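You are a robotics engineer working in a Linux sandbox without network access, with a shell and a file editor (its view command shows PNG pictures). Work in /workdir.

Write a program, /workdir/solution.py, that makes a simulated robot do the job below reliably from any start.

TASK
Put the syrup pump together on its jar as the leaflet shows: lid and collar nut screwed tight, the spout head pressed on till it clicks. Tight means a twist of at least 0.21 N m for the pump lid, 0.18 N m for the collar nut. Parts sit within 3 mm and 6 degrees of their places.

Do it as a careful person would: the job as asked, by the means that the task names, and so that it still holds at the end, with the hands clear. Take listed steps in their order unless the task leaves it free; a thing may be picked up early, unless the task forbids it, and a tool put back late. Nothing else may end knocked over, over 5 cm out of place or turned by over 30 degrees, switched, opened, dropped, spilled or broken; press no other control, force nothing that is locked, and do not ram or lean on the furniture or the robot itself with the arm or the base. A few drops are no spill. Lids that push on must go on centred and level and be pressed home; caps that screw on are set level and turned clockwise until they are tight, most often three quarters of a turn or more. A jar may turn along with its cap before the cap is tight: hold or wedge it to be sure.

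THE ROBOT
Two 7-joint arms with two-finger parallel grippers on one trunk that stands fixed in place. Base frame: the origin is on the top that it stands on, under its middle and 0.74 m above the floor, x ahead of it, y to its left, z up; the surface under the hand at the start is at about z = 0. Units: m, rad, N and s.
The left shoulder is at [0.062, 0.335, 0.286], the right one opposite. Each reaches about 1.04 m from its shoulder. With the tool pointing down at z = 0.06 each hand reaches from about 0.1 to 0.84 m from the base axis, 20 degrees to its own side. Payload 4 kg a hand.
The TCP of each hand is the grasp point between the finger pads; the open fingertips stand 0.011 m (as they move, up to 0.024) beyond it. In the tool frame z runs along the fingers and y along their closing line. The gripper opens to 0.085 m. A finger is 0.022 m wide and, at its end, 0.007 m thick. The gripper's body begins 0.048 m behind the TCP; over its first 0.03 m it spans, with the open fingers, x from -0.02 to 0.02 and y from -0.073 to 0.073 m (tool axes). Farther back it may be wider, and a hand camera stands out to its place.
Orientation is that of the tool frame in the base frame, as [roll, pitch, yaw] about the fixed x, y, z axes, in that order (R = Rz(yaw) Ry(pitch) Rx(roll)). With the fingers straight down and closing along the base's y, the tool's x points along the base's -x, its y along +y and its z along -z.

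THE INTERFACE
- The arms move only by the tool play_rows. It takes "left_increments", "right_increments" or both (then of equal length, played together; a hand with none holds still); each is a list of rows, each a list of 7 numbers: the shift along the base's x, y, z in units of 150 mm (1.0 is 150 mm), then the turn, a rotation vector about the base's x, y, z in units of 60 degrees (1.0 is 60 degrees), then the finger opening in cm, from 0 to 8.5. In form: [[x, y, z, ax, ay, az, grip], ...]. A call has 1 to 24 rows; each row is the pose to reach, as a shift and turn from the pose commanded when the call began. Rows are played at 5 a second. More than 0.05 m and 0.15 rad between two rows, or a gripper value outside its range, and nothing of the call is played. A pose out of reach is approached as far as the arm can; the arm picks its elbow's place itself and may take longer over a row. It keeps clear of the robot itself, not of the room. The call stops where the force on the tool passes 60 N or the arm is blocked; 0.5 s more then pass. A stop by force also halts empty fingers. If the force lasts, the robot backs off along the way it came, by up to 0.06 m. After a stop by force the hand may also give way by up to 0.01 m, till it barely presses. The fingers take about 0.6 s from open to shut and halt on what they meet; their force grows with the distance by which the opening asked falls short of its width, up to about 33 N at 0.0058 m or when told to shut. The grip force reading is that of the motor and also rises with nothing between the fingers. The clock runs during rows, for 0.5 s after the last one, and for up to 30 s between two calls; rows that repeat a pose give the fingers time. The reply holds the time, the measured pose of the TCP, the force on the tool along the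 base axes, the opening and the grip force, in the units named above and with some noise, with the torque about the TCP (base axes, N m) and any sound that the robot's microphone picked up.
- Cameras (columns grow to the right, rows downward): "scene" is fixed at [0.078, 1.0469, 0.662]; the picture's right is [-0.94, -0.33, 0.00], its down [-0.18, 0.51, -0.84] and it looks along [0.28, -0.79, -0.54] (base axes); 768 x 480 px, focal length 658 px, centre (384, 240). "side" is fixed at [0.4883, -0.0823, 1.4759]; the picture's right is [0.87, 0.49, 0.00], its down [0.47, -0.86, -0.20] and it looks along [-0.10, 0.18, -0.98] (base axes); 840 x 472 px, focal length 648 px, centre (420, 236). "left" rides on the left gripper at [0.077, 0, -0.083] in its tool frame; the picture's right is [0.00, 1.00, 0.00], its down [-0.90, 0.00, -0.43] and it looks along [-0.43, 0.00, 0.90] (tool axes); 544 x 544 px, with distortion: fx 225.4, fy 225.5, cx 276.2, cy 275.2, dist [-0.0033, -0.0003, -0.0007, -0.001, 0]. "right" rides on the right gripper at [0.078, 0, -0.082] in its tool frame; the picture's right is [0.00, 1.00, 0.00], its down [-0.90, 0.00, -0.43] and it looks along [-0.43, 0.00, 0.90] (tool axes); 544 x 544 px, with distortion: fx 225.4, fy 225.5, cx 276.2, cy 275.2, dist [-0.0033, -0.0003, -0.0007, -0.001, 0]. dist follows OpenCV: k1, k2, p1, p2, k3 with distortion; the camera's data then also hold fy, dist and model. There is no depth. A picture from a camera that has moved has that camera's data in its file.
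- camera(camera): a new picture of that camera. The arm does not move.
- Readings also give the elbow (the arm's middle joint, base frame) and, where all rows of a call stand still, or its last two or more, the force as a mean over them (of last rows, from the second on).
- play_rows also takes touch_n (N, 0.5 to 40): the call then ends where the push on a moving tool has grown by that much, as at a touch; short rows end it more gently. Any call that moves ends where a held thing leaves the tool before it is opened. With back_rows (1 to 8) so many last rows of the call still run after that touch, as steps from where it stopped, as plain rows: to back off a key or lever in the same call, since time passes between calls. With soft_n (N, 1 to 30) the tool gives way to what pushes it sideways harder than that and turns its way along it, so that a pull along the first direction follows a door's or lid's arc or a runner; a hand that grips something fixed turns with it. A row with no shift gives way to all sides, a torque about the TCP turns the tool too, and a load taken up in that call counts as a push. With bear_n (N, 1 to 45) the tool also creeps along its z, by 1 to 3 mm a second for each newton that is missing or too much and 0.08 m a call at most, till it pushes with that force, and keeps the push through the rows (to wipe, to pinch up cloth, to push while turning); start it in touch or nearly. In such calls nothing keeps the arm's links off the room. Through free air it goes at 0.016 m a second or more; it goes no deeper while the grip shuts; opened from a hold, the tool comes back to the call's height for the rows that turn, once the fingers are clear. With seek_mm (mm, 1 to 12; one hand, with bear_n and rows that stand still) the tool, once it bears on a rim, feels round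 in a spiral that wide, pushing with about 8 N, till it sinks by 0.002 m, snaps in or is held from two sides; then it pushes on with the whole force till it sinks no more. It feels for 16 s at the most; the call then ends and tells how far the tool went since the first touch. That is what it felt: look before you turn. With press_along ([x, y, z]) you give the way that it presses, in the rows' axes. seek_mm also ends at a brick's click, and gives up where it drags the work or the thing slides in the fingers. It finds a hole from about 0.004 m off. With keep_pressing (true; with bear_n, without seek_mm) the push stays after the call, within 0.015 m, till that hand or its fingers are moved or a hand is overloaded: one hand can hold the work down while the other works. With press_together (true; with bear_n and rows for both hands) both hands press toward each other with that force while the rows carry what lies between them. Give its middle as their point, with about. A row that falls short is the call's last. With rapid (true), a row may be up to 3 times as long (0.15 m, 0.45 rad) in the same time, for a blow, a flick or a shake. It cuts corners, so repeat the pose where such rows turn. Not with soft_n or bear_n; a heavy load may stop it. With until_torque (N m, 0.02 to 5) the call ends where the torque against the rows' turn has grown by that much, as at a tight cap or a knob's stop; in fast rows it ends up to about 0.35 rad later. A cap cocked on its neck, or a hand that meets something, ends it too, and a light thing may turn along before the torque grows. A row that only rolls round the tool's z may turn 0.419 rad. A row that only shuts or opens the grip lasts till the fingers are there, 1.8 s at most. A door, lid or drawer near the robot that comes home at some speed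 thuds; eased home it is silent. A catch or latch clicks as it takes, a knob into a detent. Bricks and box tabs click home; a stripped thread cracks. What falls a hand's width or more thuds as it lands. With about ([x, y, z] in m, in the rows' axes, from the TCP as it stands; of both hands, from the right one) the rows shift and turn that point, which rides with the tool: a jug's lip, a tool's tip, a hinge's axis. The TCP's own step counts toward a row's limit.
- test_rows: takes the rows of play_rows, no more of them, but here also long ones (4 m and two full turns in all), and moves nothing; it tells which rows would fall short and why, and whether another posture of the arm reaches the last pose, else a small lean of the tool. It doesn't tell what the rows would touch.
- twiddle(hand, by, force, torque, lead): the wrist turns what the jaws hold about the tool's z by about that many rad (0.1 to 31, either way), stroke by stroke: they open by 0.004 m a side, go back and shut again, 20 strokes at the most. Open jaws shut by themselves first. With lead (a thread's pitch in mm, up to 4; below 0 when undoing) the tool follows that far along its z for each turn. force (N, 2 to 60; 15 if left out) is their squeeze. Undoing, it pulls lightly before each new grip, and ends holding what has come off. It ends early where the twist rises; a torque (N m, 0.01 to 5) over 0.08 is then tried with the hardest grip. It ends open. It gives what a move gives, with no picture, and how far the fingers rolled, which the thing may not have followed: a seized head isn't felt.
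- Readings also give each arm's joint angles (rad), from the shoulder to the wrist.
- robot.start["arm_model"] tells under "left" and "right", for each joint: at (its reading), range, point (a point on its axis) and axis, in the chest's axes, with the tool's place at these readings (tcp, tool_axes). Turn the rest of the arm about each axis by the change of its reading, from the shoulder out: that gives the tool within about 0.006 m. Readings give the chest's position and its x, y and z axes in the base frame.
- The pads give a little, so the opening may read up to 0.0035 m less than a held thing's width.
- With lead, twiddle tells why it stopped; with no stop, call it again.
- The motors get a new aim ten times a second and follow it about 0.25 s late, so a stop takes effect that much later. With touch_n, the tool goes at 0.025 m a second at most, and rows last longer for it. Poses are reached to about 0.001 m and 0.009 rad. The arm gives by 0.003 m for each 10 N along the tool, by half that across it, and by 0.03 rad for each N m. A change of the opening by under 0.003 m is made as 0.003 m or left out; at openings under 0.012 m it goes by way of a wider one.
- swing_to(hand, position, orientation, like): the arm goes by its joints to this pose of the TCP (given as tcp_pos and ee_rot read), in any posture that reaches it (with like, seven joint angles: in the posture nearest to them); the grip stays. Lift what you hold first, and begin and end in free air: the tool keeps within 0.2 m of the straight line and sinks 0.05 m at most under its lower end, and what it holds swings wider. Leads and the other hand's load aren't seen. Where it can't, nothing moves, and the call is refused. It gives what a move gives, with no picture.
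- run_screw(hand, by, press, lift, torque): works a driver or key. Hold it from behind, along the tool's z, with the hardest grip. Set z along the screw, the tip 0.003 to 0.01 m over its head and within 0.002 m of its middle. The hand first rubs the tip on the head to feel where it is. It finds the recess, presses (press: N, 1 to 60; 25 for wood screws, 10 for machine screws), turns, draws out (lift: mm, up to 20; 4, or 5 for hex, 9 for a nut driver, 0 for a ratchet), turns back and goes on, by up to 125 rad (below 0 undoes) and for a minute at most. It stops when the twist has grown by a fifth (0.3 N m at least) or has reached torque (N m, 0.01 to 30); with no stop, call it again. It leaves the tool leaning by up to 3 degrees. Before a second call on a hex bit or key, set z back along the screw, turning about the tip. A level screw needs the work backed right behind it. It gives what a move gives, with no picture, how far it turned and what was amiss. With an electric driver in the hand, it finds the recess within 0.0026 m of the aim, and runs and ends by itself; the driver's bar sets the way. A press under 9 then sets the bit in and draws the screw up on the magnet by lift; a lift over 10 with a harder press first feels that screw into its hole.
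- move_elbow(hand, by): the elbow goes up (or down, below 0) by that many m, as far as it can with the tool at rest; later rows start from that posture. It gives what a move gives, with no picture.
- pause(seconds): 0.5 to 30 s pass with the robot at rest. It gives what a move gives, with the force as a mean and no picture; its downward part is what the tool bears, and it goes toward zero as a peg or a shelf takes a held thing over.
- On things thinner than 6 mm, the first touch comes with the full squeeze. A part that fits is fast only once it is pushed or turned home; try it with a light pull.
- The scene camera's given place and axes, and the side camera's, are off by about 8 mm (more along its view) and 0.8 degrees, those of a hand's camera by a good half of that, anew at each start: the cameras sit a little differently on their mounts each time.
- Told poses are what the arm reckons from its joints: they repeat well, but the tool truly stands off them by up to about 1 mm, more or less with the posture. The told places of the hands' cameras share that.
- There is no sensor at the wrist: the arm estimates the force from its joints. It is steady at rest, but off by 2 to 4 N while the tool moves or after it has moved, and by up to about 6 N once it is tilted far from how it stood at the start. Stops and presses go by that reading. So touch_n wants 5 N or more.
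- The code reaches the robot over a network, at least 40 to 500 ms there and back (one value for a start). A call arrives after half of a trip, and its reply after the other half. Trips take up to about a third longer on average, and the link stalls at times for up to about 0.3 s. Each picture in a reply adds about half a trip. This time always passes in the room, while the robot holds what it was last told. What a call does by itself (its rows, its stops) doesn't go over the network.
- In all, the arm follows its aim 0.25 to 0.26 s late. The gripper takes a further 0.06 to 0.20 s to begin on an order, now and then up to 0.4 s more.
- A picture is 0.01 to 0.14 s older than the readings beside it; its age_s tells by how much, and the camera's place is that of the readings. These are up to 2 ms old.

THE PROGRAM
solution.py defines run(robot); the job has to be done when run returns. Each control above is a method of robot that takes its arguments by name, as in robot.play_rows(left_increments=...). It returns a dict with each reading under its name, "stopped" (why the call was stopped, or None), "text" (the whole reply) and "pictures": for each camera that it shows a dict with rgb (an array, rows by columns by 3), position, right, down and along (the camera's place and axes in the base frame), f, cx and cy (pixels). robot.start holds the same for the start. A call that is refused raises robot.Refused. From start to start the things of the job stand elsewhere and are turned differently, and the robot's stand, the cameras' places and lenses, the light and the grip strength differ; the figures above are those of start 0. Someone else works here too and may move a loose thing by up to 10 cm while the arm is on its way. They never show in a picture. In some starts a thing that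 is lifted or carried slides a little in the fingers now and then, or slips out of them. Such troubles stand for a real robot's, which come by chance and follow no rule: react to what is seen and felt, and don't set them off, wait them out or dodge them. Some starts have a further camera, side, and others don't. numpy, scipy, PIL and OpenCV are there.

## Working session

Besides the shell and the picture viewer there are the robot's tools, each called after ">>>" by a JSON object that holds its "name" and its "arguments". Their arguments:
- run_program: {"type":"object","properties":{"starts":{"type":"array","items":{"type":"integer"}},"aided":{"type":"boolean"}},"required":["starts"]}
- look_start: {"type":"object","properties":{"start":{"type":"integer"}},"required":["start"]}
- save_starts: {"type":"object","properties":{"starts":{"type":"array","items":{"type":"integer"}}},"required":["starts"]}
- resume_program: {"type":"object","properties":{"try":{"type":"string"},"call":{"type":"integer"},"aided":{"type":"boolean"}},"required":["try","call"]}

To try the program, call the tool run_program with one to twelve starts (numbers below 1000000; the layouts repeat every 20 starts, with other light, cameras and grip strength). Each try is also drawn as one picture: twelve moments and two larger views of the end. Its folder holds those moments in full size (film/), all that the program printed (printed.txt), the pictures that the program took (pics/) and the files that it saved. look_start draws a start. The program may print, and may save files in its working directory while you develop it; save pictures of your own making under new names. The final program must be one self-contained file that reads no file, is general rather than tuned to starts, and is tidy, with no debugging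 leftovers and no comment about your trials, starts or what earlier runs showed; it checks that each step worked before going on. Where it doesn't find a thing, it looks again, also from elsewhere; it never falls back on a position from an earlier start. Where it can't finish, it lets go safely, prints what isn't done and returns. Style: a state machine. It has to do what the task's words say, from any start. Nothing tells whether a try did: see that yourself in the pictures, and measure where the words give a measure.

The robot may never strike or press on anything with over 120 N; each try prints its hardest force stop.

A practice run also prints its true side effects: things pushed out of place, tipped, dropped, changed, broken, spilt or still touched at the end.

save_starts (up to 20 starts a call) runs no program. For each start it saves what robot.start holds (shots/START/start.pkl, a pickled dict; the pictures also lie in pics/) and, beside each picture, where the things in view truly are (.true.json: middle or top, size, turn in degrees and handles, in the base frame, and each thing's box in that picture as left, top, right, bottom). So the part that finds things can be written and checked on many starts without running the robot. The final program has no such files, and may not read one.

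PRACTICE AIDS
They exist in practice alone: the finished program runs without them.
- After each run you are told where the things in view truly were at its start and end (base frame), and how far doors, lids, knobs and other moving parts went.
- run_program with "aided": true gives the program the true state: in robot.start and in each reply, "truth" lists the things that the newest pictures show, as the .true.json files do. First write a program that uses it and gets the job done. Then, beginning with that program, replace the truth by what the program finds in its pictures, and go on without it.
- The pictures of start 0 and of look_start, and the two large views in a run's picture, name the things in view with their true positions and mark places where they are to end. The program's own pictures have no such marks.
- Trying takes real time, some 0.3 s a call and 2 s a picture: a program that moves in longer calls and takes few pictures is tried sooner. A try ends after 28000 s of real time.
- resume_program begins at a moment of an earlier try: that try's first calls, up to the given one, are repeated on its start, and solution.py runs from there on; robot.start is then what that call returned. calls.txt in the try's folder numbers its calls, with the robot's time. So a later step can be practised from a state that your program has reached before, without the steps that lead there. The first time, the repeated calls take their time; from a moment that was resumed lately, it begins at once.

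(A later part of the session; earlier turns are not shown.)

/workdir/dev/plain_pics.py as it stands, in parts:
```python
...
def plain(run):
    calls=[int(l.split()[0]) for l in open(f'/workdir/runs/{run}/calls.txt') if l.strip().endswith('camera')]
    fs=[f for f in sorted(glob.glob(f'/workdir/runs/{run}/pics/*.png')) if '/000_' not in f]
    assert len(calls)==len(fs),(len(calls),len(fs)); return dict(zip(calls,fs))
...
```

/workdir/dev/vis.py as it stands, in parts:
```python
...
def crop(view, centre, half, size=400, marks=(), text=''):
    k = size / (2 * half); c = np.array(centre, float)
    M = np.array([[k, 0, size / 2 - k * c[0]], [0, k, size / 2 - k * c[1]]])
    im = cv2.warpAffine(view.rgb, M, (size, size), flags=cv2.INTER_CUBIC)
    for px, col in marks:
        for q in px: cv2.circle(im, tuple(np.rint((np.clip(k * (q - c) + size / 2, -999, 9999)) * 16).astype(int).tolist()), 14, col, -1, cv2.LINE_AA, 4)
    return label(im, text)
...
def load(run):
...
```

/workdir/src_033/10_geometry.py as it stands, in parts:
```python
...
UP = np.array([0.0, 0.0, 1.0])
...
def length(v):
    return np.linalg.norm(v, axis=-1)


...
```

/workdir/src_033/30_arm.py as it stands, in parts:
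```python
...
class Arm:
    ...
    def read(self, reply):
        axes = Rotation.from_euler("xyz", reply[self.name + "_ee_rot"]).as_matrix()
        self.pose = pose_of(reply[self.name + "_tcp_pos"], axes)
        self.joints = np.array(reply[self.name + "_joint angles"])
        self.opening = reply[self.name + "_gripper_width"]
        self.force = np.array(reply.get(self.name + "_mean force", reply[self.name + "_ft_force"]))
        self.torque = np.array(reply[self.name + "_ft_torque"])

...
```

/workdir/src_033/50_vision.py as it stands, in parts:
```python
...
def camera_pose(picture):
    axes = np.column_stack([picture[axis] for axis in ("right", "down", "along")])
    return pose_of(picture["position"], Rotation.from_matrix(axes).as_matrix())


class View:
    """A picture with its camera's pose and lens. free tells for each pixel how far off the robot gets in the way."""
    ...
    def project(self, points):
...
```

>>> {"name": "run_program", "arguments": {"starts": [184,185,186,187,188,189,190,191,192,193,194,195]}}

```text
start 184: the program ran to its end; ended at 685 s after 374 calls; force stops 0; side effects: none; picture: runs/033_start184/film.png
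truly, at the start (base frame, m): syrup jar middle [0.174, -0.012, 0.058], turned 79.0 degrees; pump barrel middle [0.293, -0.306, 0.014], turned -89.0 degrees; valve ball middle [0.215, -0.289, 0.007], turned 9.0 degrees; pump spring middle [0.252, -0.205, 0.023], turned -66.0 degrees; pump plunger middle [0.349, -0.206, 0.054], turned -93.0 degrees; guide bush middle [0.523, -0.121, 0.013], turned 121.0 degrees; portion ring middle [0.17, -0.171, 0.008], turned -82.0 degrees; pump lid middle [0.162, 0.194, 0.022], turned 85.0 degrees; collar nut middle [0.236, 0.385, 0.014], turned -131.0 degrees; spout head middle [0.413, 0.063, 0.013], turned -138.0 degrees; drain rack middle [0.351, -0.181, 0.027], turned -93.0 degrees; leaflet middle [0.461, 0.402, 0.133], turned -79.0 degrees
truly, at the end (base frame, m): syrup jar middle [0.173, -0.012, 0.058], turned 79.0 degrees; pump barrel middle [0.173, -0.012, 0.088], turned 120.0 degrees; valve ball middle [0.173, -0.012, 0.091], turned 18.0 degrees; pump spring middle [0.173, -0.011, 0.109], turned -81.0 degrees; pump plunger middle [0.173, -0.012, 0.177], turned -91.0 degrees; guide bush middle [0.173, -0.012, 0.162], turned -150.0 degrees; portion ring middle [0.173, -0.012, 0.182], turned -111.0 degrees; pump lid middle [0.173, -0.012, 0.127], turned -56.0 degrees; collar nut middle [0.173, -0.012, 0.15], turned -117.0 degrees; spout head middle [0.179, 0.02, 0.223], turned 79.0 degrees
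set_down: a move ended early: stopped in row 4 (right hand): the held thing left the tool; the commanded pose is now the measured one
the pump is put together

start 185: the program ran to its end; ended at 603 s after 352 calls; force stops 0; side effects: none; picture: runs/033_start185/film.png
truly, at the start (base frame, m): syrup jar middle [0.195, 0.096, 0.058], turned -156.0 degrees; pump barrel middle [0.511, -0.142, 0.014], turned 105.0 degrees; valve ball middle [0.289, 0.229, 0.007], turned -61.0 degrees; pump spring middle [0.407, 0.169, 0.023], turned -105.0 degrees; pump plunger middle [0.449, -0.008, 0.054], turned -93.0 degrees; guide bush middle [0.277, -0.033, 0.013], turned -28.0 degrees; portion ring middle [0.28, -0.107, 0.008], turned -22.0 degrees; pump lid middle [0.302, 0.368, 0.022], turned 88.0 degrees; collar nut middle [0.219, 0.25, 0.014], turned -27.0 degrees; spout head middle [0.131, 0.532, 0.013], turned 34.0 degrees; leaflet middle [0.565, 0.4, 0.133], turned -92.0 degrees; drain rack middle [0.45, 0.016, 0.027], turned -93.0 degrees
truly, at the end (base frame, m): syrup jar middle [0.197, 0.095, 0.058], turned -156.0 degrees; pump barrel middle [0.197, 0.095, 0.088], turned 156.0 degrees; valve ball middle [0.197, 0.095, 0.091], turned 161.0 degrees; pump spring middle [0.197, 0.096, 0.109], turned -125.0 degrees; pump plunger middle [0.197, 0.095, 0.177], turned -75.0 degrees; guide bush middle [0.197, 0.095, 0.162], turned 1.0 degrees; portion ring middle [0.197, 0.095, 0.182], turned 23.0 degrees; pump lid middle [0.197, 0.095, 0.127], turned -120.0 degrees; collar nut middle [0.197, 0.095, 0.15], turned -19.0 degrees; spout head middle [0.167, 0.083, 0.224], turned -157.0 degrees
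approach: the pump lid is not where it was
the pump is put together

start 186: the program ran to its end; ended at 649 s after 355 calls; force stops 0; side effects: none; picture: runs/033_start186/film.png
truly, at the start (base frame, m): syrup jar middle [0.373, 0.082, 0.058], turned -80.0 degrees; pump barrel middle [0.434, -0.132, 0.016], turned -27.0 degrees; valve ball middle [0.431, -0.383, 0.007], turned 87.0 degrees; pump spring middle [0.489, -0.291, 0.023], turned 59.0 degrees; pump plunger middle [0.371, -0.21, 0.054], turned -91.0 degrees; guide bush middle [0.219, -0.306, 0.013], turned -83.0 degrees; portion ring middle [0.442, -0.273, 0.008], turned -125.0 degrees; pump lid middle [0.374, 0.304, 0.022], turned -87.0 degrees; collar nut middle [0.192, 0.177, 0.014], turned 124.0 degrees; spout head middle [0.194, 0.044, 0.013], turned -132.0 degrees; leaflet middle [0.629, 0.252, 0.133], turned -94.0 degrees; drain rack middle [0.372, -0.185, 0.027], turned -91.0 degrees
truly, at the end (base frame, m): syrup jar middle [0.373, 0.08, 0.058], turned -80.0 degrees; pump barrel middle [0.374, 0.08, 0.088], turned 77.0 degrees; valve ball middle [0.374, 0.08, 0.091], turned -112.0 degrees; pump spring middle [0.375, 0.08, 0.109], turned 144.0 degrees; pump plunger middle [0.374, 0.08, 0.177], turned -79.0 degrees; guide bush middle [0.374, 0.08, 0.162], turned -118.0 degrees; portion ring middle [0.375, 0.079, 0.182], turned -105.0 degrees; pump lid middle [0.373, 0.08, 0.127], turned 91.0 degrees; collar nut middle [0.373, 0.08, 0.15], turned 176.0 degrees; spout head middle [0.379, 0.048, 0.224], turned -81.0 degrees
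approach: the portion ring is not where it was
the pump is put together

start 187: the program ran to its end; ended at 580 s after 317 calls; force stops 0; side effects: none; picture: runs/033_start187/film.png
truly, at the start (base frame, m): syrup jar middle [0.257, 0.205, 0.058], turned -45.0 degrees; pump barrel middle [0.329, -0.202, 0.014], turned 163.0 degrees; valve ball middle [0.228, -0.136, 0.007], turned 91.0 degrees; pump spring middle [0.403, 0.017, 0.023], turned 124.0 degrees; pump plunger middle [0.424, -0.162, 0.054], turned -107.0 degrees; guide bush middle [0.318, -0.147, 0.013], turned -120.0 degrees; portion ring middle [0.174, 0.062, 0.008], turned -142.0 degrees; pump lid middle [0.266, 0.427, 0.022], turned 49.0 degrees; collar nut middle [0.562, 0.111, 0.014], turned 9.0 degrees; spout head middle [0.428, 0.178, 0.013], turned -110.0 degrees; drain rack middle [0.432, -0.138, 0.027], turned -107.0 degrees; leaflet middle [0.638, 0.409, 0.133], turned -90.0 degrees
truly, at the end (base frame, m): syrup jar middle [0.257, 0.205, 0.058], turned -45.0 degrees; pump barrel middle [0.257, 0.205, 0.088], turned 131.0 degrees; valve ball middle [0.257, 0.205, 0.091], turned 94.0 degrees; pump spring middle [0.258, 0.205, 0.109], turned 124.0 degrees; pump plunger middle [0.257, 0.205, 0.177], turned -30.0 degrees; guide bush middle [0.257, 0.205, 0.162], turned -137.0 degrees; portion ring middle [0.258, 0.205, 0.182], turned -156.0 degrees; pump lid middle [0.257, 0.205, 0.127], turned -166.0 degrees; collar nut middle [0.257, 0.205, 0.15], turned 28.0 degrees; spout head middle [0.28, 0.183, 0.224], turned -45.0 degrees
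the pump is put together

start 188: the program ran to its end; ended at 650 s after 332 calls; force stops 0; side effects: none; picture: runs/033_start188/film.png
truly, at the start (base frame, m): syrup jar middle [0.274, 0.041, 0.058], turned -86.0 degrees; pump barrel middle [0.33, -0.34, 0.014], turned -36.0 degrees; valve ball middle [0.188, -0.103, 0.007], turned -76.0 degrees; pump spring middle [0.561, -0.142, 0.023], turned -16.0 degrees; pump plunger middle [0.329, -0.187, 0.054], turned -88.0 degrees; guide bush middle [0.415, -0.23, 0.013], turned -130.0 degrees; portion ring middle [0.269, -0.288, 0.008], turned 75.0 degrees; pump lid middle [0.332, 0.223, 0.022], turned 6.0 degrees; collar nut middle [0.156, 0.282, 0.014], turned -1.0 degrees; spout head middle [0.503, -0.036, 0.013], turned -59.0 degrees; leaflet middle [0.637, 0.292, 0.133], turned -89.0 degrees; drain rack middle [0.328, -0.162, 0.027], turned -88.0 degrees
truly, at the end (base frame, m): syrup jar middle [0.275, 0.04, 0.058], turned -86.0 degrees; pump barrel middle [0.275, 0.039, 0.088], turned -136.0 degrees; valve ball middle [0.275, 0.039, 0.091], turned 96.0 degrees; pump spring middle [0.275, 0.039, 0.109], turned -77.0 degrees; pump plunger middle [0.274, 0.04, 0.177], turned -106.0 degrees; guide bush middle [0.275, 0.039, 0.162], turned -159.0 degrees; portion ring middle [0.275, 0.039, 0.182], turned 62.0 degrees; pump lid middle [0.275, 0.04, 0.127], turned -177.0 degrees; collar nut middle [0.275, 0.04, 0.15], turned 35.0 degrees; spout head middle [0.276, 0.008, 0.225], turned -87.0 degrees
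the pump is put together

start 189: the program ran to its end; ended at 549 s after 318 calls; force stops 0; side effects: none; picture: runs/033_start189/film.png
truly, at the start (base frame, m): syrup jar middle [0.384, 0.086, 0.058], turned -90.0 degrees; pump barrel middle [0.251, 0.051, 0.014], turned 161.0 degrees; valve ball middle [0.437, -0.016, 0.007], turned 36.0 degrees; pump spring middle [0.281, -0.167, 0.023], turned 126.0 degrees; pump plunger middle [0.428, -0.225, 0.054], turned -78.0 degrees; guide bush middle [0.327, -0.065, 0.013], turned 158.0 degrees; portion ring middle [0.273, -0.229, 0.008], turned 0.0 degrees; pump lid middle [0.411, 0.307, 0.022], turned -22.0 degrees; collar nut middle [0.219, -0.077, 0.014], turned -111.0 degrees; spout head middle [0.251, 0.246, 0.013], turned 159.0 degrees; drain rack middle [0.423, -0.2, 0.027], turned -78.0 degrees
truly, at the end (base frame, m): syrup jar middle [0.384, 0.086, 0.058], turned -90.0 degrees; pump barrel middle [0.385, 0.086, 0.088], turned 172.0 degrees; valve ball middle [0.385, 0.086, 0.091], turned 17.0 degrees; pump spring middle [0.384, 0.086, 0.109], turned 82.0 degrees; pump plunger middle [0.384, 0.086, 0.177], turned -77.0 degrees; guide bush middle [0.385, 0.086, 0.162], turned 127.0 degrees; portion ring middle [0.385, 0.086, 0.182], turned -37.0 degrees; pump lid middle [0.384, 0.086, 0.127], turned 153.0 degrees; collar nut middle [0.384, 0.086, 0.15], turned -175.0 degrees; spout head middle [0.384, 0.054, 0.224], turned -90.0 degrees; drain rack middle [0.423, -0.2, 0.027], turned -78.0 degrees
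the pump is put together

start 190: the program ran to its end; ended at 586 s after 330 calls; force stops 0; side effects: none; picture: runs/033_start190/film.png
truly, at the start (base frame, m): syrup jar middle [0.352, 0.223, 0.058], turned 91.0 degrees; pump barrel middle [0.146, -0.002, 0.014], turned -89.0 degrees; valve ball middle [0.343, -0.238, 0.007], turned 65.0 degrees; pump spring middle [0.18, 0.115, 0.023], turned -78.0 degrees; pump plunger middle [0.309, -0.031, 0.054], turned -105.0 degrees; guide bush middle [0.539, 0.086, 0.013], turned 104.0 degrees; portion ring middle [0.27, -0.157, 0.008], turned -136.0 degrees; pump lid middle [0.347, 0.384, 0.022], turned 83.0 degrees; collar nut middle [0.194, 0.225, 0.014], turned 11.0 degrees; spout head middle [0.152, 0.451, 0.013], turned -132.0 degrees; leaflet middle [0.541, 0.367, 0.133], turned -90.0 degrees; drain rack middle [0.315, -0.007, 0.027], turned -105.0 degrees
truly, at the end (base frame, m): syrup jar middle [0.352, 0.223, 0.058], turned 91.0 degrees; pump barrel middle [0.352, 0.223, 0.088], turned -26.0 degrees; valve ball middle [0.352, 0.223, 0.091], turned 0.0 degrees; pump spring middle [0.353, 0.223, 0.109], turned -76.0 degrees; pump plunger middle [0.353, 0.224, 0.177], turned -104.0 degrees; guide bush middle [0.353, 0.223, 0.162], turned 149.0 degrees; portion ring middle [0.353, 0.224, 0.182], turned -120.0 degrees; pump lid middle [0.352, 0.223, 0.127], turned -86.0 degrees; collar nut middle [0.352, 0.223, 0.15], turned -23.0 degrees; spout head middle [0.352, 0.256, 0.224], turned 91.0 degrees; leaflet middle [0.541, 0.367, 0.133], turned -90.0 degrees
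the pump is put together

start 191: the program ran to its end; ended at 642 s after 358 calls; force stops 0; side effects: none; picture: runs/033_start191/film.png
truly, at the start (base frame, m): syrup jar middle [0.34, 0.076, 0.058], turned -95.0 degrees; pump barrel middle [0.397, -0.227, 0.016], turned 49.0 degrees; valve ball middle [0.246, -0.231, 0.007], turned -121.0 degrees; pump spring middle [0.439, -0.031, 0.023], turned -173.0 degrees; pump plunger middle [0.463, -0.24, 0.054], turned -109.0 degrees; guide bush middle [0.176, -0.007, 0.013], turned 178.0 degrees; portion ring middle [0.333, -0.111, 0.008], turned 120.0 degrees; pump lid middle [0.36, 0.278, 0.022], turned -81.0 degrees; collar nut middle [0.192, 0.116, 0.014], turned 48.0 degrees; spout head middle [0.177, 0.433, 0.013], turned 117.0 degrees; drain rack middle [0.472, -0.217, 0.027], turned -109.0 degrees; leaflet middle [0.591, 0.422, 0.133], turned -95.0 degrees
truly, at the end (base frame, m): syrup jar middle [0.341, 0.076, 0.058], turned -95.0 degrees; pump barrel middle [0.342, 0.076, 0.088], turned -124.0 degrees; pump spring middle [0.342, 0.077, 0.109], turned -154.0 degrees; pump plunger middle [0.342, 0.075, 0.177], turned -104.0 degrees; guide bush middle [0.342, 0.076, 0.162], turned 176.0 degrees; portion ring middle [0.342, 0.075, 0.182], turned 105.0 degrees; pump lid middle [0.341, 0.076, 0.127], turned 96.0 degrees; collar nut middle [0.341, 0.076, 0.15], turned 20.0 degrees; spout head middle [0.34, 0.043, 0.223], turned -94.0 degrees
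approach: the pump lid is not where it was
the pump is put together

start 192: the program ran to its end; ended at 610 s after 327 calls; force stops 0; side effects: none; picture: runs/033_start192/film.png
truly, at the start (base frame, m): syrup jar middle [0.448, -0.124, 0.058], turned 80.0 degrees; pump barrel middle [0.257, -0.122, 0.016], turned -2.0 degrees; valve ball middle [0.247, -0.03, 0.015], turned 36.0 degrees; pump spring middle [0.392, 0.19, 0.023], turned -53.0 degrees; pump plunger middle [0.225, -0.08, 0.054], turned -144.0 degrees; guide bush middle [0.621, -0.039, 0.013], turned -103.0 degrees; portion ring middle [0.517, 0.127, 0.008], turned 164.0 degrees; pump lid middle [0.736, -0.102, 0.022], turned 69.0 degrees; collar nut middle [0.421, 0.04, 0.014], turned -56.0 degrees; spout head middle [0.549, 0.219, 0.013], turned 13.0 degrees; leaflet middle [0.623, -0.339, 0.133], turned -177.0 degrees; drain rack middle [0.245, -0.065, 0.027], turned -144.0 degrees
truly, at the end (base frame, m): syrup jar middle [0.448, -0.124, 0.058], turned 80.0 degrees; pump barrel middle [0.448, -0.125, 0.088], turned 47.0 degrees; pump spring middle [0.447, -0.125, 0.109], turned -132.0 degrees; pump plunger middle [0.447, -0.124, 0.177], turned -151.0 degrees; guide bush middle [0.448, -0.124, 0.162], turned -134.0 degrees; portion ring middle [0.448, -0.124, 0.182], turned 105.0 degrees; pump lid middle [0.448, -0.124, 0.127], turned -125.0 degrees; collar nut middle [0.448, -0.124, 0.15], turned -71.0 degrees; spout head middle [0.452, -0.092, 0.223], turned 81.0 degrees
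the pump is put together

start 193: the program ran to its end; ended at 562 s after 328 calls; force stops 0; side effects: none; picture: runs/033_start193/film.png
truly, at the start (base frame, m): syrup jar middle [0.531, 0.027, 0.058], turned 167.0 degrees; pump barrel middle [0.376, -0.184, 0.014], turned -140.0 degrees; valve ball middle [0.24, -0.05, 0.007], turned 110.0 degrees; pump spring middle [0.317, 0.079, 0.023], turned -89.0 degrees; pump plunger middle [0.176, -0.153, 0.054], turned -170.0 degrees; guide bush middle [0.442, -0.187, 0.013], turned -39.0 degrees; portion ring middle [0.37, 0.022, 0.008], turned -17.0 degrees; pump lid middle [0.745, -0.063, 0.022], turned 95.0 degrees; collar nut middle [0.474, -0.106, 0.014], turned -17.0 degrees; spout head middle [0.674, 0.14, 0.013], turned -97.0 degrees; drain rack middle [0.201, -0.149, 0.027], turned -170.0 degrees
truly, at the end (base frame, m): syrup jar middle [0.531, 0.026, 0.058], turned 168.0 degrees; pump barrel middle [0.532, 0.027, 0.088], turned -120.0 degrees; pump spring middle [0.532, 0.027, 0.109], turned -139.0 degrees; pump plunger middle [0.532, 0.027, 0.177], turned 89.0 degrees; guide bush middle [0.532, 0.027, 0.162], turned -68.0 degrees; portion ring middle [0.532, 0.027, 0.182], turned -47.0 degrees; pump lid middle [0.531, 0.026, 0.127], turned -86.0 degrees; collar nut middle [0.531, 0.026, 0.15], turned -37.0 degrees; spout head middle [0.5, 0.033, 0.223], turned 168.0 degrees
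the pump is put together

start 194: the program ran to its end; ended at 503 s after 309 calls; force stops 0; side effects: none; picture: runs/033_start194/film.png
truly, at the start (base frame, m): syrup jar middle [0.171, 0.081, 0.058], turned 98.0 degrees; pump barrel middle [0.482, -0.011, 0.014], turned -170.0 degrees; valve ball middle [0.192, -0.025, 0.007], turned -128.0 degrees; pump spring middle [0.201, -0.107, 0.023], turned -161.0 degrees; pump plunger middle [0.451, -0.096, 0.054], turned -57.0 degrees; guide bush middle [0.273, -0.215, 0.013], turned 63.0 degrees; portion ring middle [0.44, -0.241, 0.008], turned 176.0 degrees; pump lid middle [0.337, 0.393, 0.022], turned 157.0 degrees; collar nut middle [0.205, 0.235, 0.014], turned 26.0 degrees; spout head middle [0.295, 0.18, 0.013], turned 101.0 degrees; drain rack middle [0.438, -0.074, 0.027], turned -57.0 degrees; leaflet middle [0.636, 0.44, 0.133], turned -92.0 degrees
truly, at the end (base frame, m): syrup jar middle [0.171, 0.08, 0.058], turned 98.0 degrees; pump barrel middle [0.171, 0.08, 0.088], turned -95.0 degrees; valve ball middle [0.171, 0.08, 0.091], turned -84.0 degrees; pump spring middle [0.17, 0.079, 0.109], turned -115.0 degrees; pump plunger middle [0.171, 0.08, 0.177], turned -32.0 degrees; guide bush middle [0.171, 0.08, 0.162], turned 64.0 degrees; portion ring middle [0.171, 0.08, 0.182], turned 116.0 degrees; pump lid middle [0.171, 0.08, 0.127], turned -49.0 degrees; collar nut middle [0.171, 0.08, 0.15], turned 36.0 degrees; spout head middle [0.167, 0.112, 0.224], turned 98.0 degrees
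the pump is put together

start 195: the program ran to its end; ended at 651 s after 362 calls; force stops 0; side effects: none; picture: runs/033_start195/film.png
truly, at the start (base frame, m): syrup jar middle [0.265, 0.141, 0.058], turned 114.0 degrees; pump barrel middle [0.275, -0.241, 0.014], turned -91.0 degrees; valve ball middle [0.239, -0.18, 0.007], turned 149.0 degrees; pump spring middle [0.254, 0.005, 0.023], turned 11.0 degrees; pump plunger middle [0.347, -0.146, 0.054], turned -91.0 degrees; guide bush middle [0.425, 0.015, 0.013], turned 78.0 degrees; portion ring middle [0.21, -0.059, 0.008], turned -70.0 degrees; pump lid middle [0.319, 0.35, 0.022], turned -107.0 degrees; collar nut middle [0.114, 0.129, 0.014], turned 116.0 degrees; spout head middle [0.177, 0.345, 0.013], turned 32.0 degrees; leaflet middle [0.546, 0.346, 0.133], turned -87.0 degrees; drain rack middle [0.348, -0.121, 0.027], turned -91.0 degrees
truly, at the end (base frame, m): syrup jar middle [0.265, 0.141, 0.058], turned 114.0 degrees; pump barrel middle [0.265, 0.14, 0.088], turned -141.0 degrees; valve ball middle [0.265, 0.14, 0.091], turned 137.0 degrees; pump spring middle [0.265, 0.141, 0.109], turned -9.0 degrees; pump plunger middle [0.265, 0.14, 0.177], turned -105.0 degrees; guide bush middle [0.265, 0.141, 0.162], turned 48.0 degrees; portion ring middle [0.265, 0.14, 0.182], turned -69.0 degrees; pump lid middle [0.265, 0.141, 0.127], turned 76.0 degrees; collar nut middle [0.265, 0.141, 0.15], turned 96.0 degrees; spout head middle [0.252, 0.17, 0.224], turned 115.0 degrees
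the pump is put together
```

```bash
cd /workdir; ls runs/033_start191 runs/033_start191/pics | head -30; cat runs/033_start191/printed.txt; cat dev/plain_pics.py; cat dev/plain.py; cat dev/t_tight.py
```

```text
runs/033_start191:
calls.txt
film
film.png
pics
printed.txt
solution.py

runs/033_start191/pics:
000_left.json
000_left.png
000_right.json
000_right.png
000_scene.json
000_scene.png
000_side.json
000_side.png
003_right.json
003_right.png
007_right.json
007_right.png
010_right.json
010_right.png
017_right.json
017_right.png
021_left.json
021_left.png
025_left.json
025_left.png
028_left.json
approach: the pump lid is not where it was
the pump is put together
import glob,cv2,numpy as np,sys,json
def plain(run):
    calls=[int(l.split()[0]) for l in open(f'/workdir/runs/{run}/calls.txt') if l.strip().endswith('camera')]
    fs=[f for f in sorted(glob.glob(f'/workdir/runs/{run}/pics/*.png')) if '/000_' not in f]
    assert len(calls)==len(fs),(len(calls),len(fs)); return dict(zip(calls,fs))
if __name__=='__main__':
    P=plain(sys.argv[1]); ims=[]; size=int(sys.argv[4]) if len(sys.argv)>4 else 380; c=int(sys.argv[3])
    for n in map(int,sys.argv[2].split(',')):
        im=cv2.resize(cv2.imread(P[n]),(size,size),interpolation=cv2.INTER_AREA)
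        cv2.putText(im,f'{n} '+P[n].split('_')[-1][:-4],(5,18),0,0.6,(0,255,255),2); ims.append(im)
    ims+=[ims[0]*0]*(-len(ims)%c)
    cv2.imwrite('/workdir/view/s.png',np.vstack([np.hstack(ims[i:i+c]) for i in range(0,len(ims),c)]))
"""Offline eyes for a plain run's pictures; joints are guessed by IK, the start is taken from shots/ or a logged run."""
import json
from plain_pics import plain
def plain_pic(f):
    p=json.load(open(f[:-4]+'.json')); p['rgb']=cv2.imread(f)[...,::-1].copy(); return p
def plain_eyes(run):
    n=int(run.split('start')[1]); logs=sorted(glob.glob(f'/workdir/runs/*_start{n}/log.pkl'))
    st=pickle.load(open(logs[0],'rb'))[0]['reply'] if logs else pickle.load(open(f'/workdir/shots/{n}/start.pkl','rb'))
    rig=FakeRig.__new__(FakeRig); rig.robot=type('R',(),dict(start=st))(); rig.arms=[Arm(k,st) for k in ('left','right')]
    world=World(rig.arms); eyes=Eyes(rig,world); F=plain(run)
    def shot(call,opening=0.085):
        arm=rig.arms['right' in F[call]]; pic=plain_pic(F[call]); rig.p=dict(pic=pic)
        arm.pose=camera_pose(pic)@inverse(eyes.told[arm]); q,g=arm.postures(arm.pose[None])
        if g.any(): arm.joints=q[g][0]
        arm.opening=opening; return arm,eyes.shoot(arm)
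    def looks(calls,opening=0.085):
        S=[shot(c,opening) for c in calls]; V=[]
        for a in rig.arms[::-1]:
            mine=[s for b,s in S if b is a]
            if mine:
                W=eyes.develop(a,mine)
                for v,s in zip(W,mine): v.rgb=s[0]['rgb']
                V+=W
        return V
    return sorted(F),eyes,looks
import pickle, sys, glob, numpy as np
for d in sorted(glob.glob(f'/workdir/runs/{sys.argv[1]}*')):
    try: L=pickle.load(open(d+'/log.pkl','rb'))
    except Exception: continue
    out=[]
    for name in ('pump lid','collar nut'):
        seq=[]; prev=None; tot=0; jar0=None; stops=[]
        for e in L:
            if e['tag'] not in ('screw '+name, 'grip '+name): continue
            if e['tag'].startswith('grip') and not stops: prev=None; tot=0
            T={t['name']:t for t in e['reply'].get('truth',[])}
            base='syrup jar'
            if name not in T or base not in T: continue
            rel=T[base]['yaw']-T[name]['yaw']
            if jar0 is None: jar0=T[base]['yaw']
            if prev is not None: tot+=(rel-prev+60)%360-60
            prev=rel
            if e['reply'].get('stopped'): stops.append(round(tot))
            jar=T[base]['yaw']
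        if prev is not None: out.append(f'{name}: stops at {stops} end {tot:.0f} jar turned {jar-jar0:.0f}')
    print(d[-7:], ' | '.join(out))
```

View /workdir/runs/033_start184/film.png

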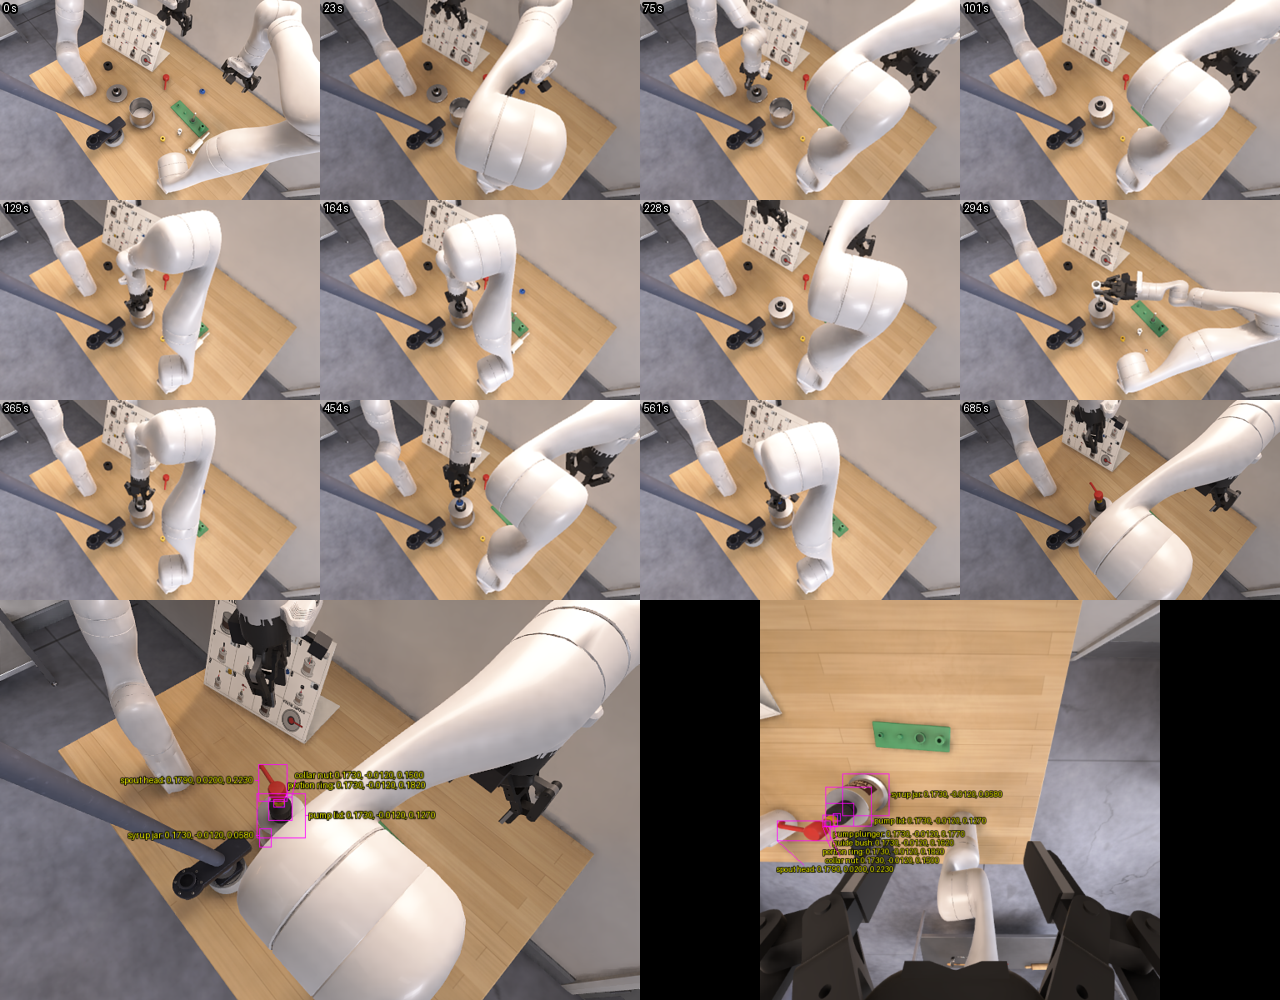

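```bash
cd /workdir && export OMP_NUM_THREADS=1 && cat > dev/t_bore_plain.py <<'E'
exec(open('/workdir/dev/vis.py').read())
import json
from plain_pics import plain
rows = []
for spec in sys.argv[1:]:
    run, x, y = spec.split(','); jar = np.array([float(x), float(y), 0.0]); ims = []
    for call, f in plain(run).items():
        p = json.load(open(f[:-4] + '.json')); p['rgb'] = cv2.imread(f)[..., ::-1].copy()
        if length((np.array(p['position']) - jar)[:2]) < 0.012 and p['position'][2] < 0.33:
            v = View(p, camera_pose(p)); v.rgb = p['rgb']
            ims.append(crop(v, v.project(jar + UP * 0.12), 34, 300, text=f'{run[-3:]} call {call}'))
    rows.append(np.hstack((ims + [np.zeros((300, 300, 3), np.uint8)] * 4)[:4]))
cv2.imwrite('/workdir/view/bore.png', np.vstack(rows)[..., ::-1])
E
python3 dev/t_bore_plain.py 033_start190,0.352,0.223 033_start191,0.342,0.076 033_start192,0.448,-0.125 033_start193,0.532,0.027
```

```text
(no output)
```

View /workdir/view/bore.png

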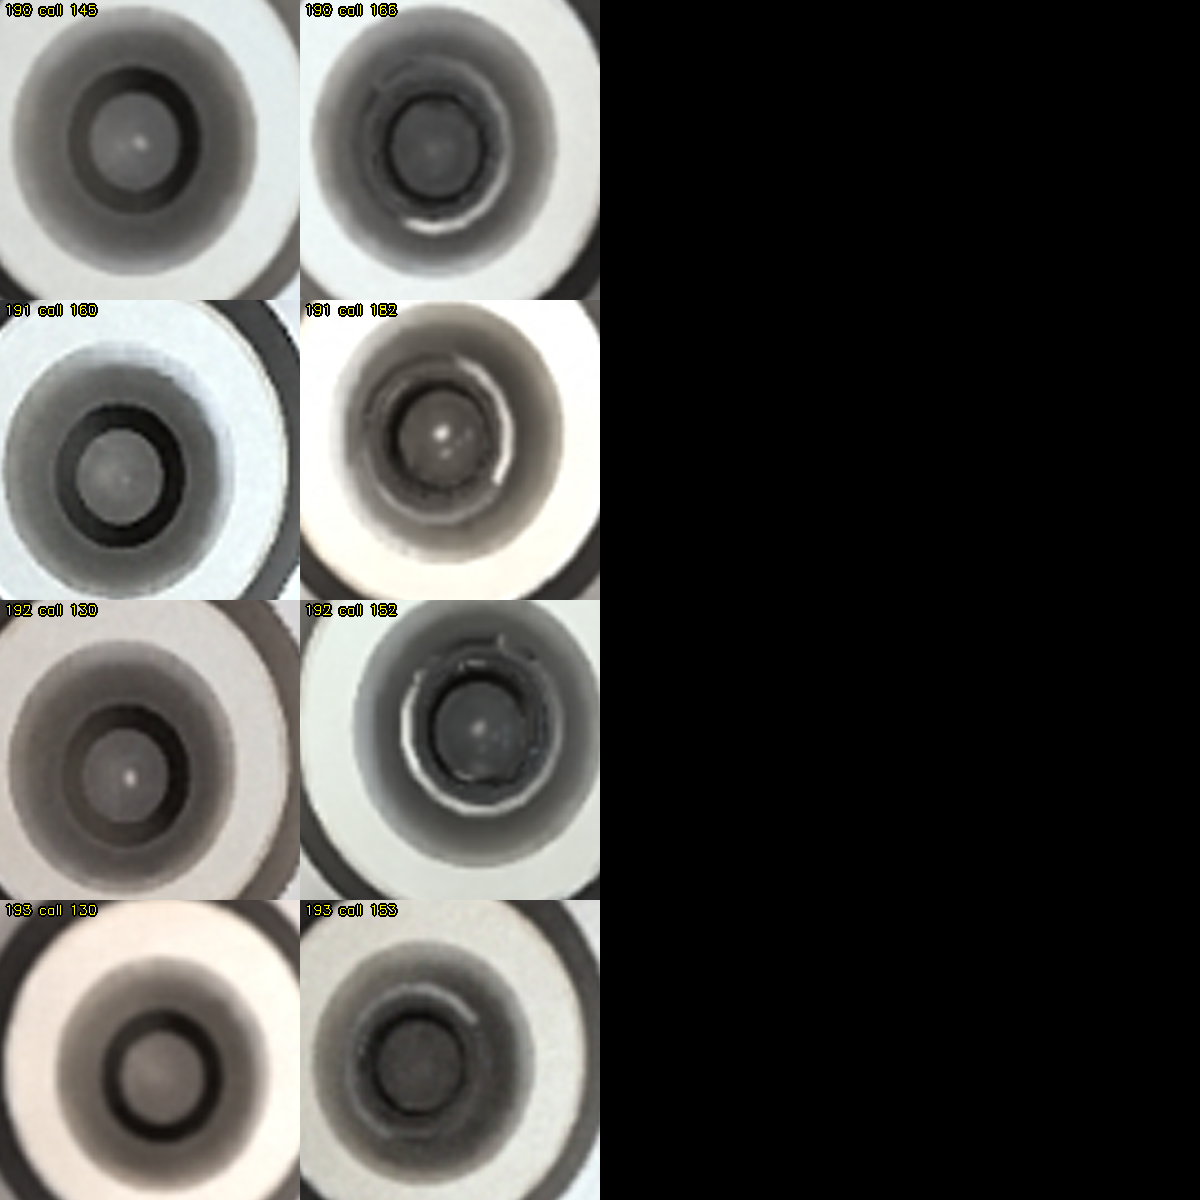

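```bash
cd /workdir && export OMP_NUM_THREADS=1 && diff <(sed -n '/def screw/,/def check(/p' src/80_job.py) <(sed -n '/def screw/,/def check(/p' src_031/80_job.py) && echo "screwing code same as in the logged batch" && python3 dev/t_tight.py 031_ && for r in runs/031_start17[2-9]; do grep -h "twist .* -> True" $r/out.txt | sed -E 's/.*total ([0-9.]+).*T=\[[^,]*, [^,]*, ([^]]*)\].*/\1:\2/' | tr '\n' ' '; echo; done; awk '$2>185 && $2<300 && /camera/' runs/033_start184/calls.txt | tr '\n' ';'; md5sum solution.py
```

```text
screwing code same as in the logged batch
tart172 pump lid: stops at [540, 540] end 540 jar turned 0 | collar nut: stops at [1087, 1088] end 1088 jar turned 0
tart173 pump lid: stops at [551, 554] end 554 jar turned 1 | collar nut: stops at [1085, 1085] end 1085 jar turned 0
tart174 pump lid: stops at [538, 538] end 538 jar turned 0 | collar nut: stops at [1088, 1090] end 1090 jar turned 0
tart175 pump lid: stops at [540, 540] end 540 jar turned 0 | collar nut: stops at [1102, 1104] end 1104 jar turned 1
tart176 pump lid: stops at [540, 540] end 540 jar turned 0 | collar nut: stops at [1084, 1085] end 1085 jar turned 0
tart177 pump lid: stops at [540, 540] end 540 jar turned 0 | collar nut: stops at [1087, 1088] end 1088 jar turned 0
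tart178 pump lid: stops at [540, 540] end 540 jar turned 0 | collar nut: stops at [1085, 1085] end 1085 jar turned 0
tart179 pump lid: stops at [556, 557] end 557 jar turned 0 | collar nut: stops at [1100, 1102] end 1102 jar turned 0
tart180 pump lid: stops at [528, 540] end 540 jar turned 0
tart181 pump lid: stops at [531, 539] end 539 jar turned 1 | collar nut: stops at [1087, 1088] end 1088 jar turned 0
tart182 pump lid: stops at [540, 540] end 540 jar turned 0 | collar nut: stops at [1087, 1088] end 1088 jar turned 0
tart183 pump lid: stops at [554, 554] end 554 jar turned 0 | collar nut: stops at [1087, 1088] end 1088 jar turned 0
9.43:0.01 9.68:0.18 18.97:-0.1 19.05:-0.06 
9.70:-0.17 10.07:-0.04 19.12:-0.13 19.13:-0.07 
9.67:-0.23 9.68:-0.16 18.99:-0.11 19.07:-0.13 
9.43:-0.29 9.45:-0.21 19.22:0.0 19.25:-0.28 
9.45:0.0 9.53:-0.03 18.96:-0.22 18.98:-0.17 
9.48:-0.19 9.49:-0.04 19.00:-0.07 19.03:-0.02 
9.62:0.03 9.73:0.16 18.93:0.01 19.08:0.21 
9.93:-0.26 9.94:-0.06 19.19:-0.36 19.27:-0.03 
103 199.4 s camera;106 203.6 s camera;109 207.8 s camera;112 212.1 s camera;116 222.2 s camera;120 231.4 s camera;123 235.7 s camera;126 239.9 s camera;131 272.0 s camera;134 274.6 s camera;142 291.4 s camera;145 294.1 s camera;8e0ce1716d56f4082d8067fb1b86dbad  solution.py
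```

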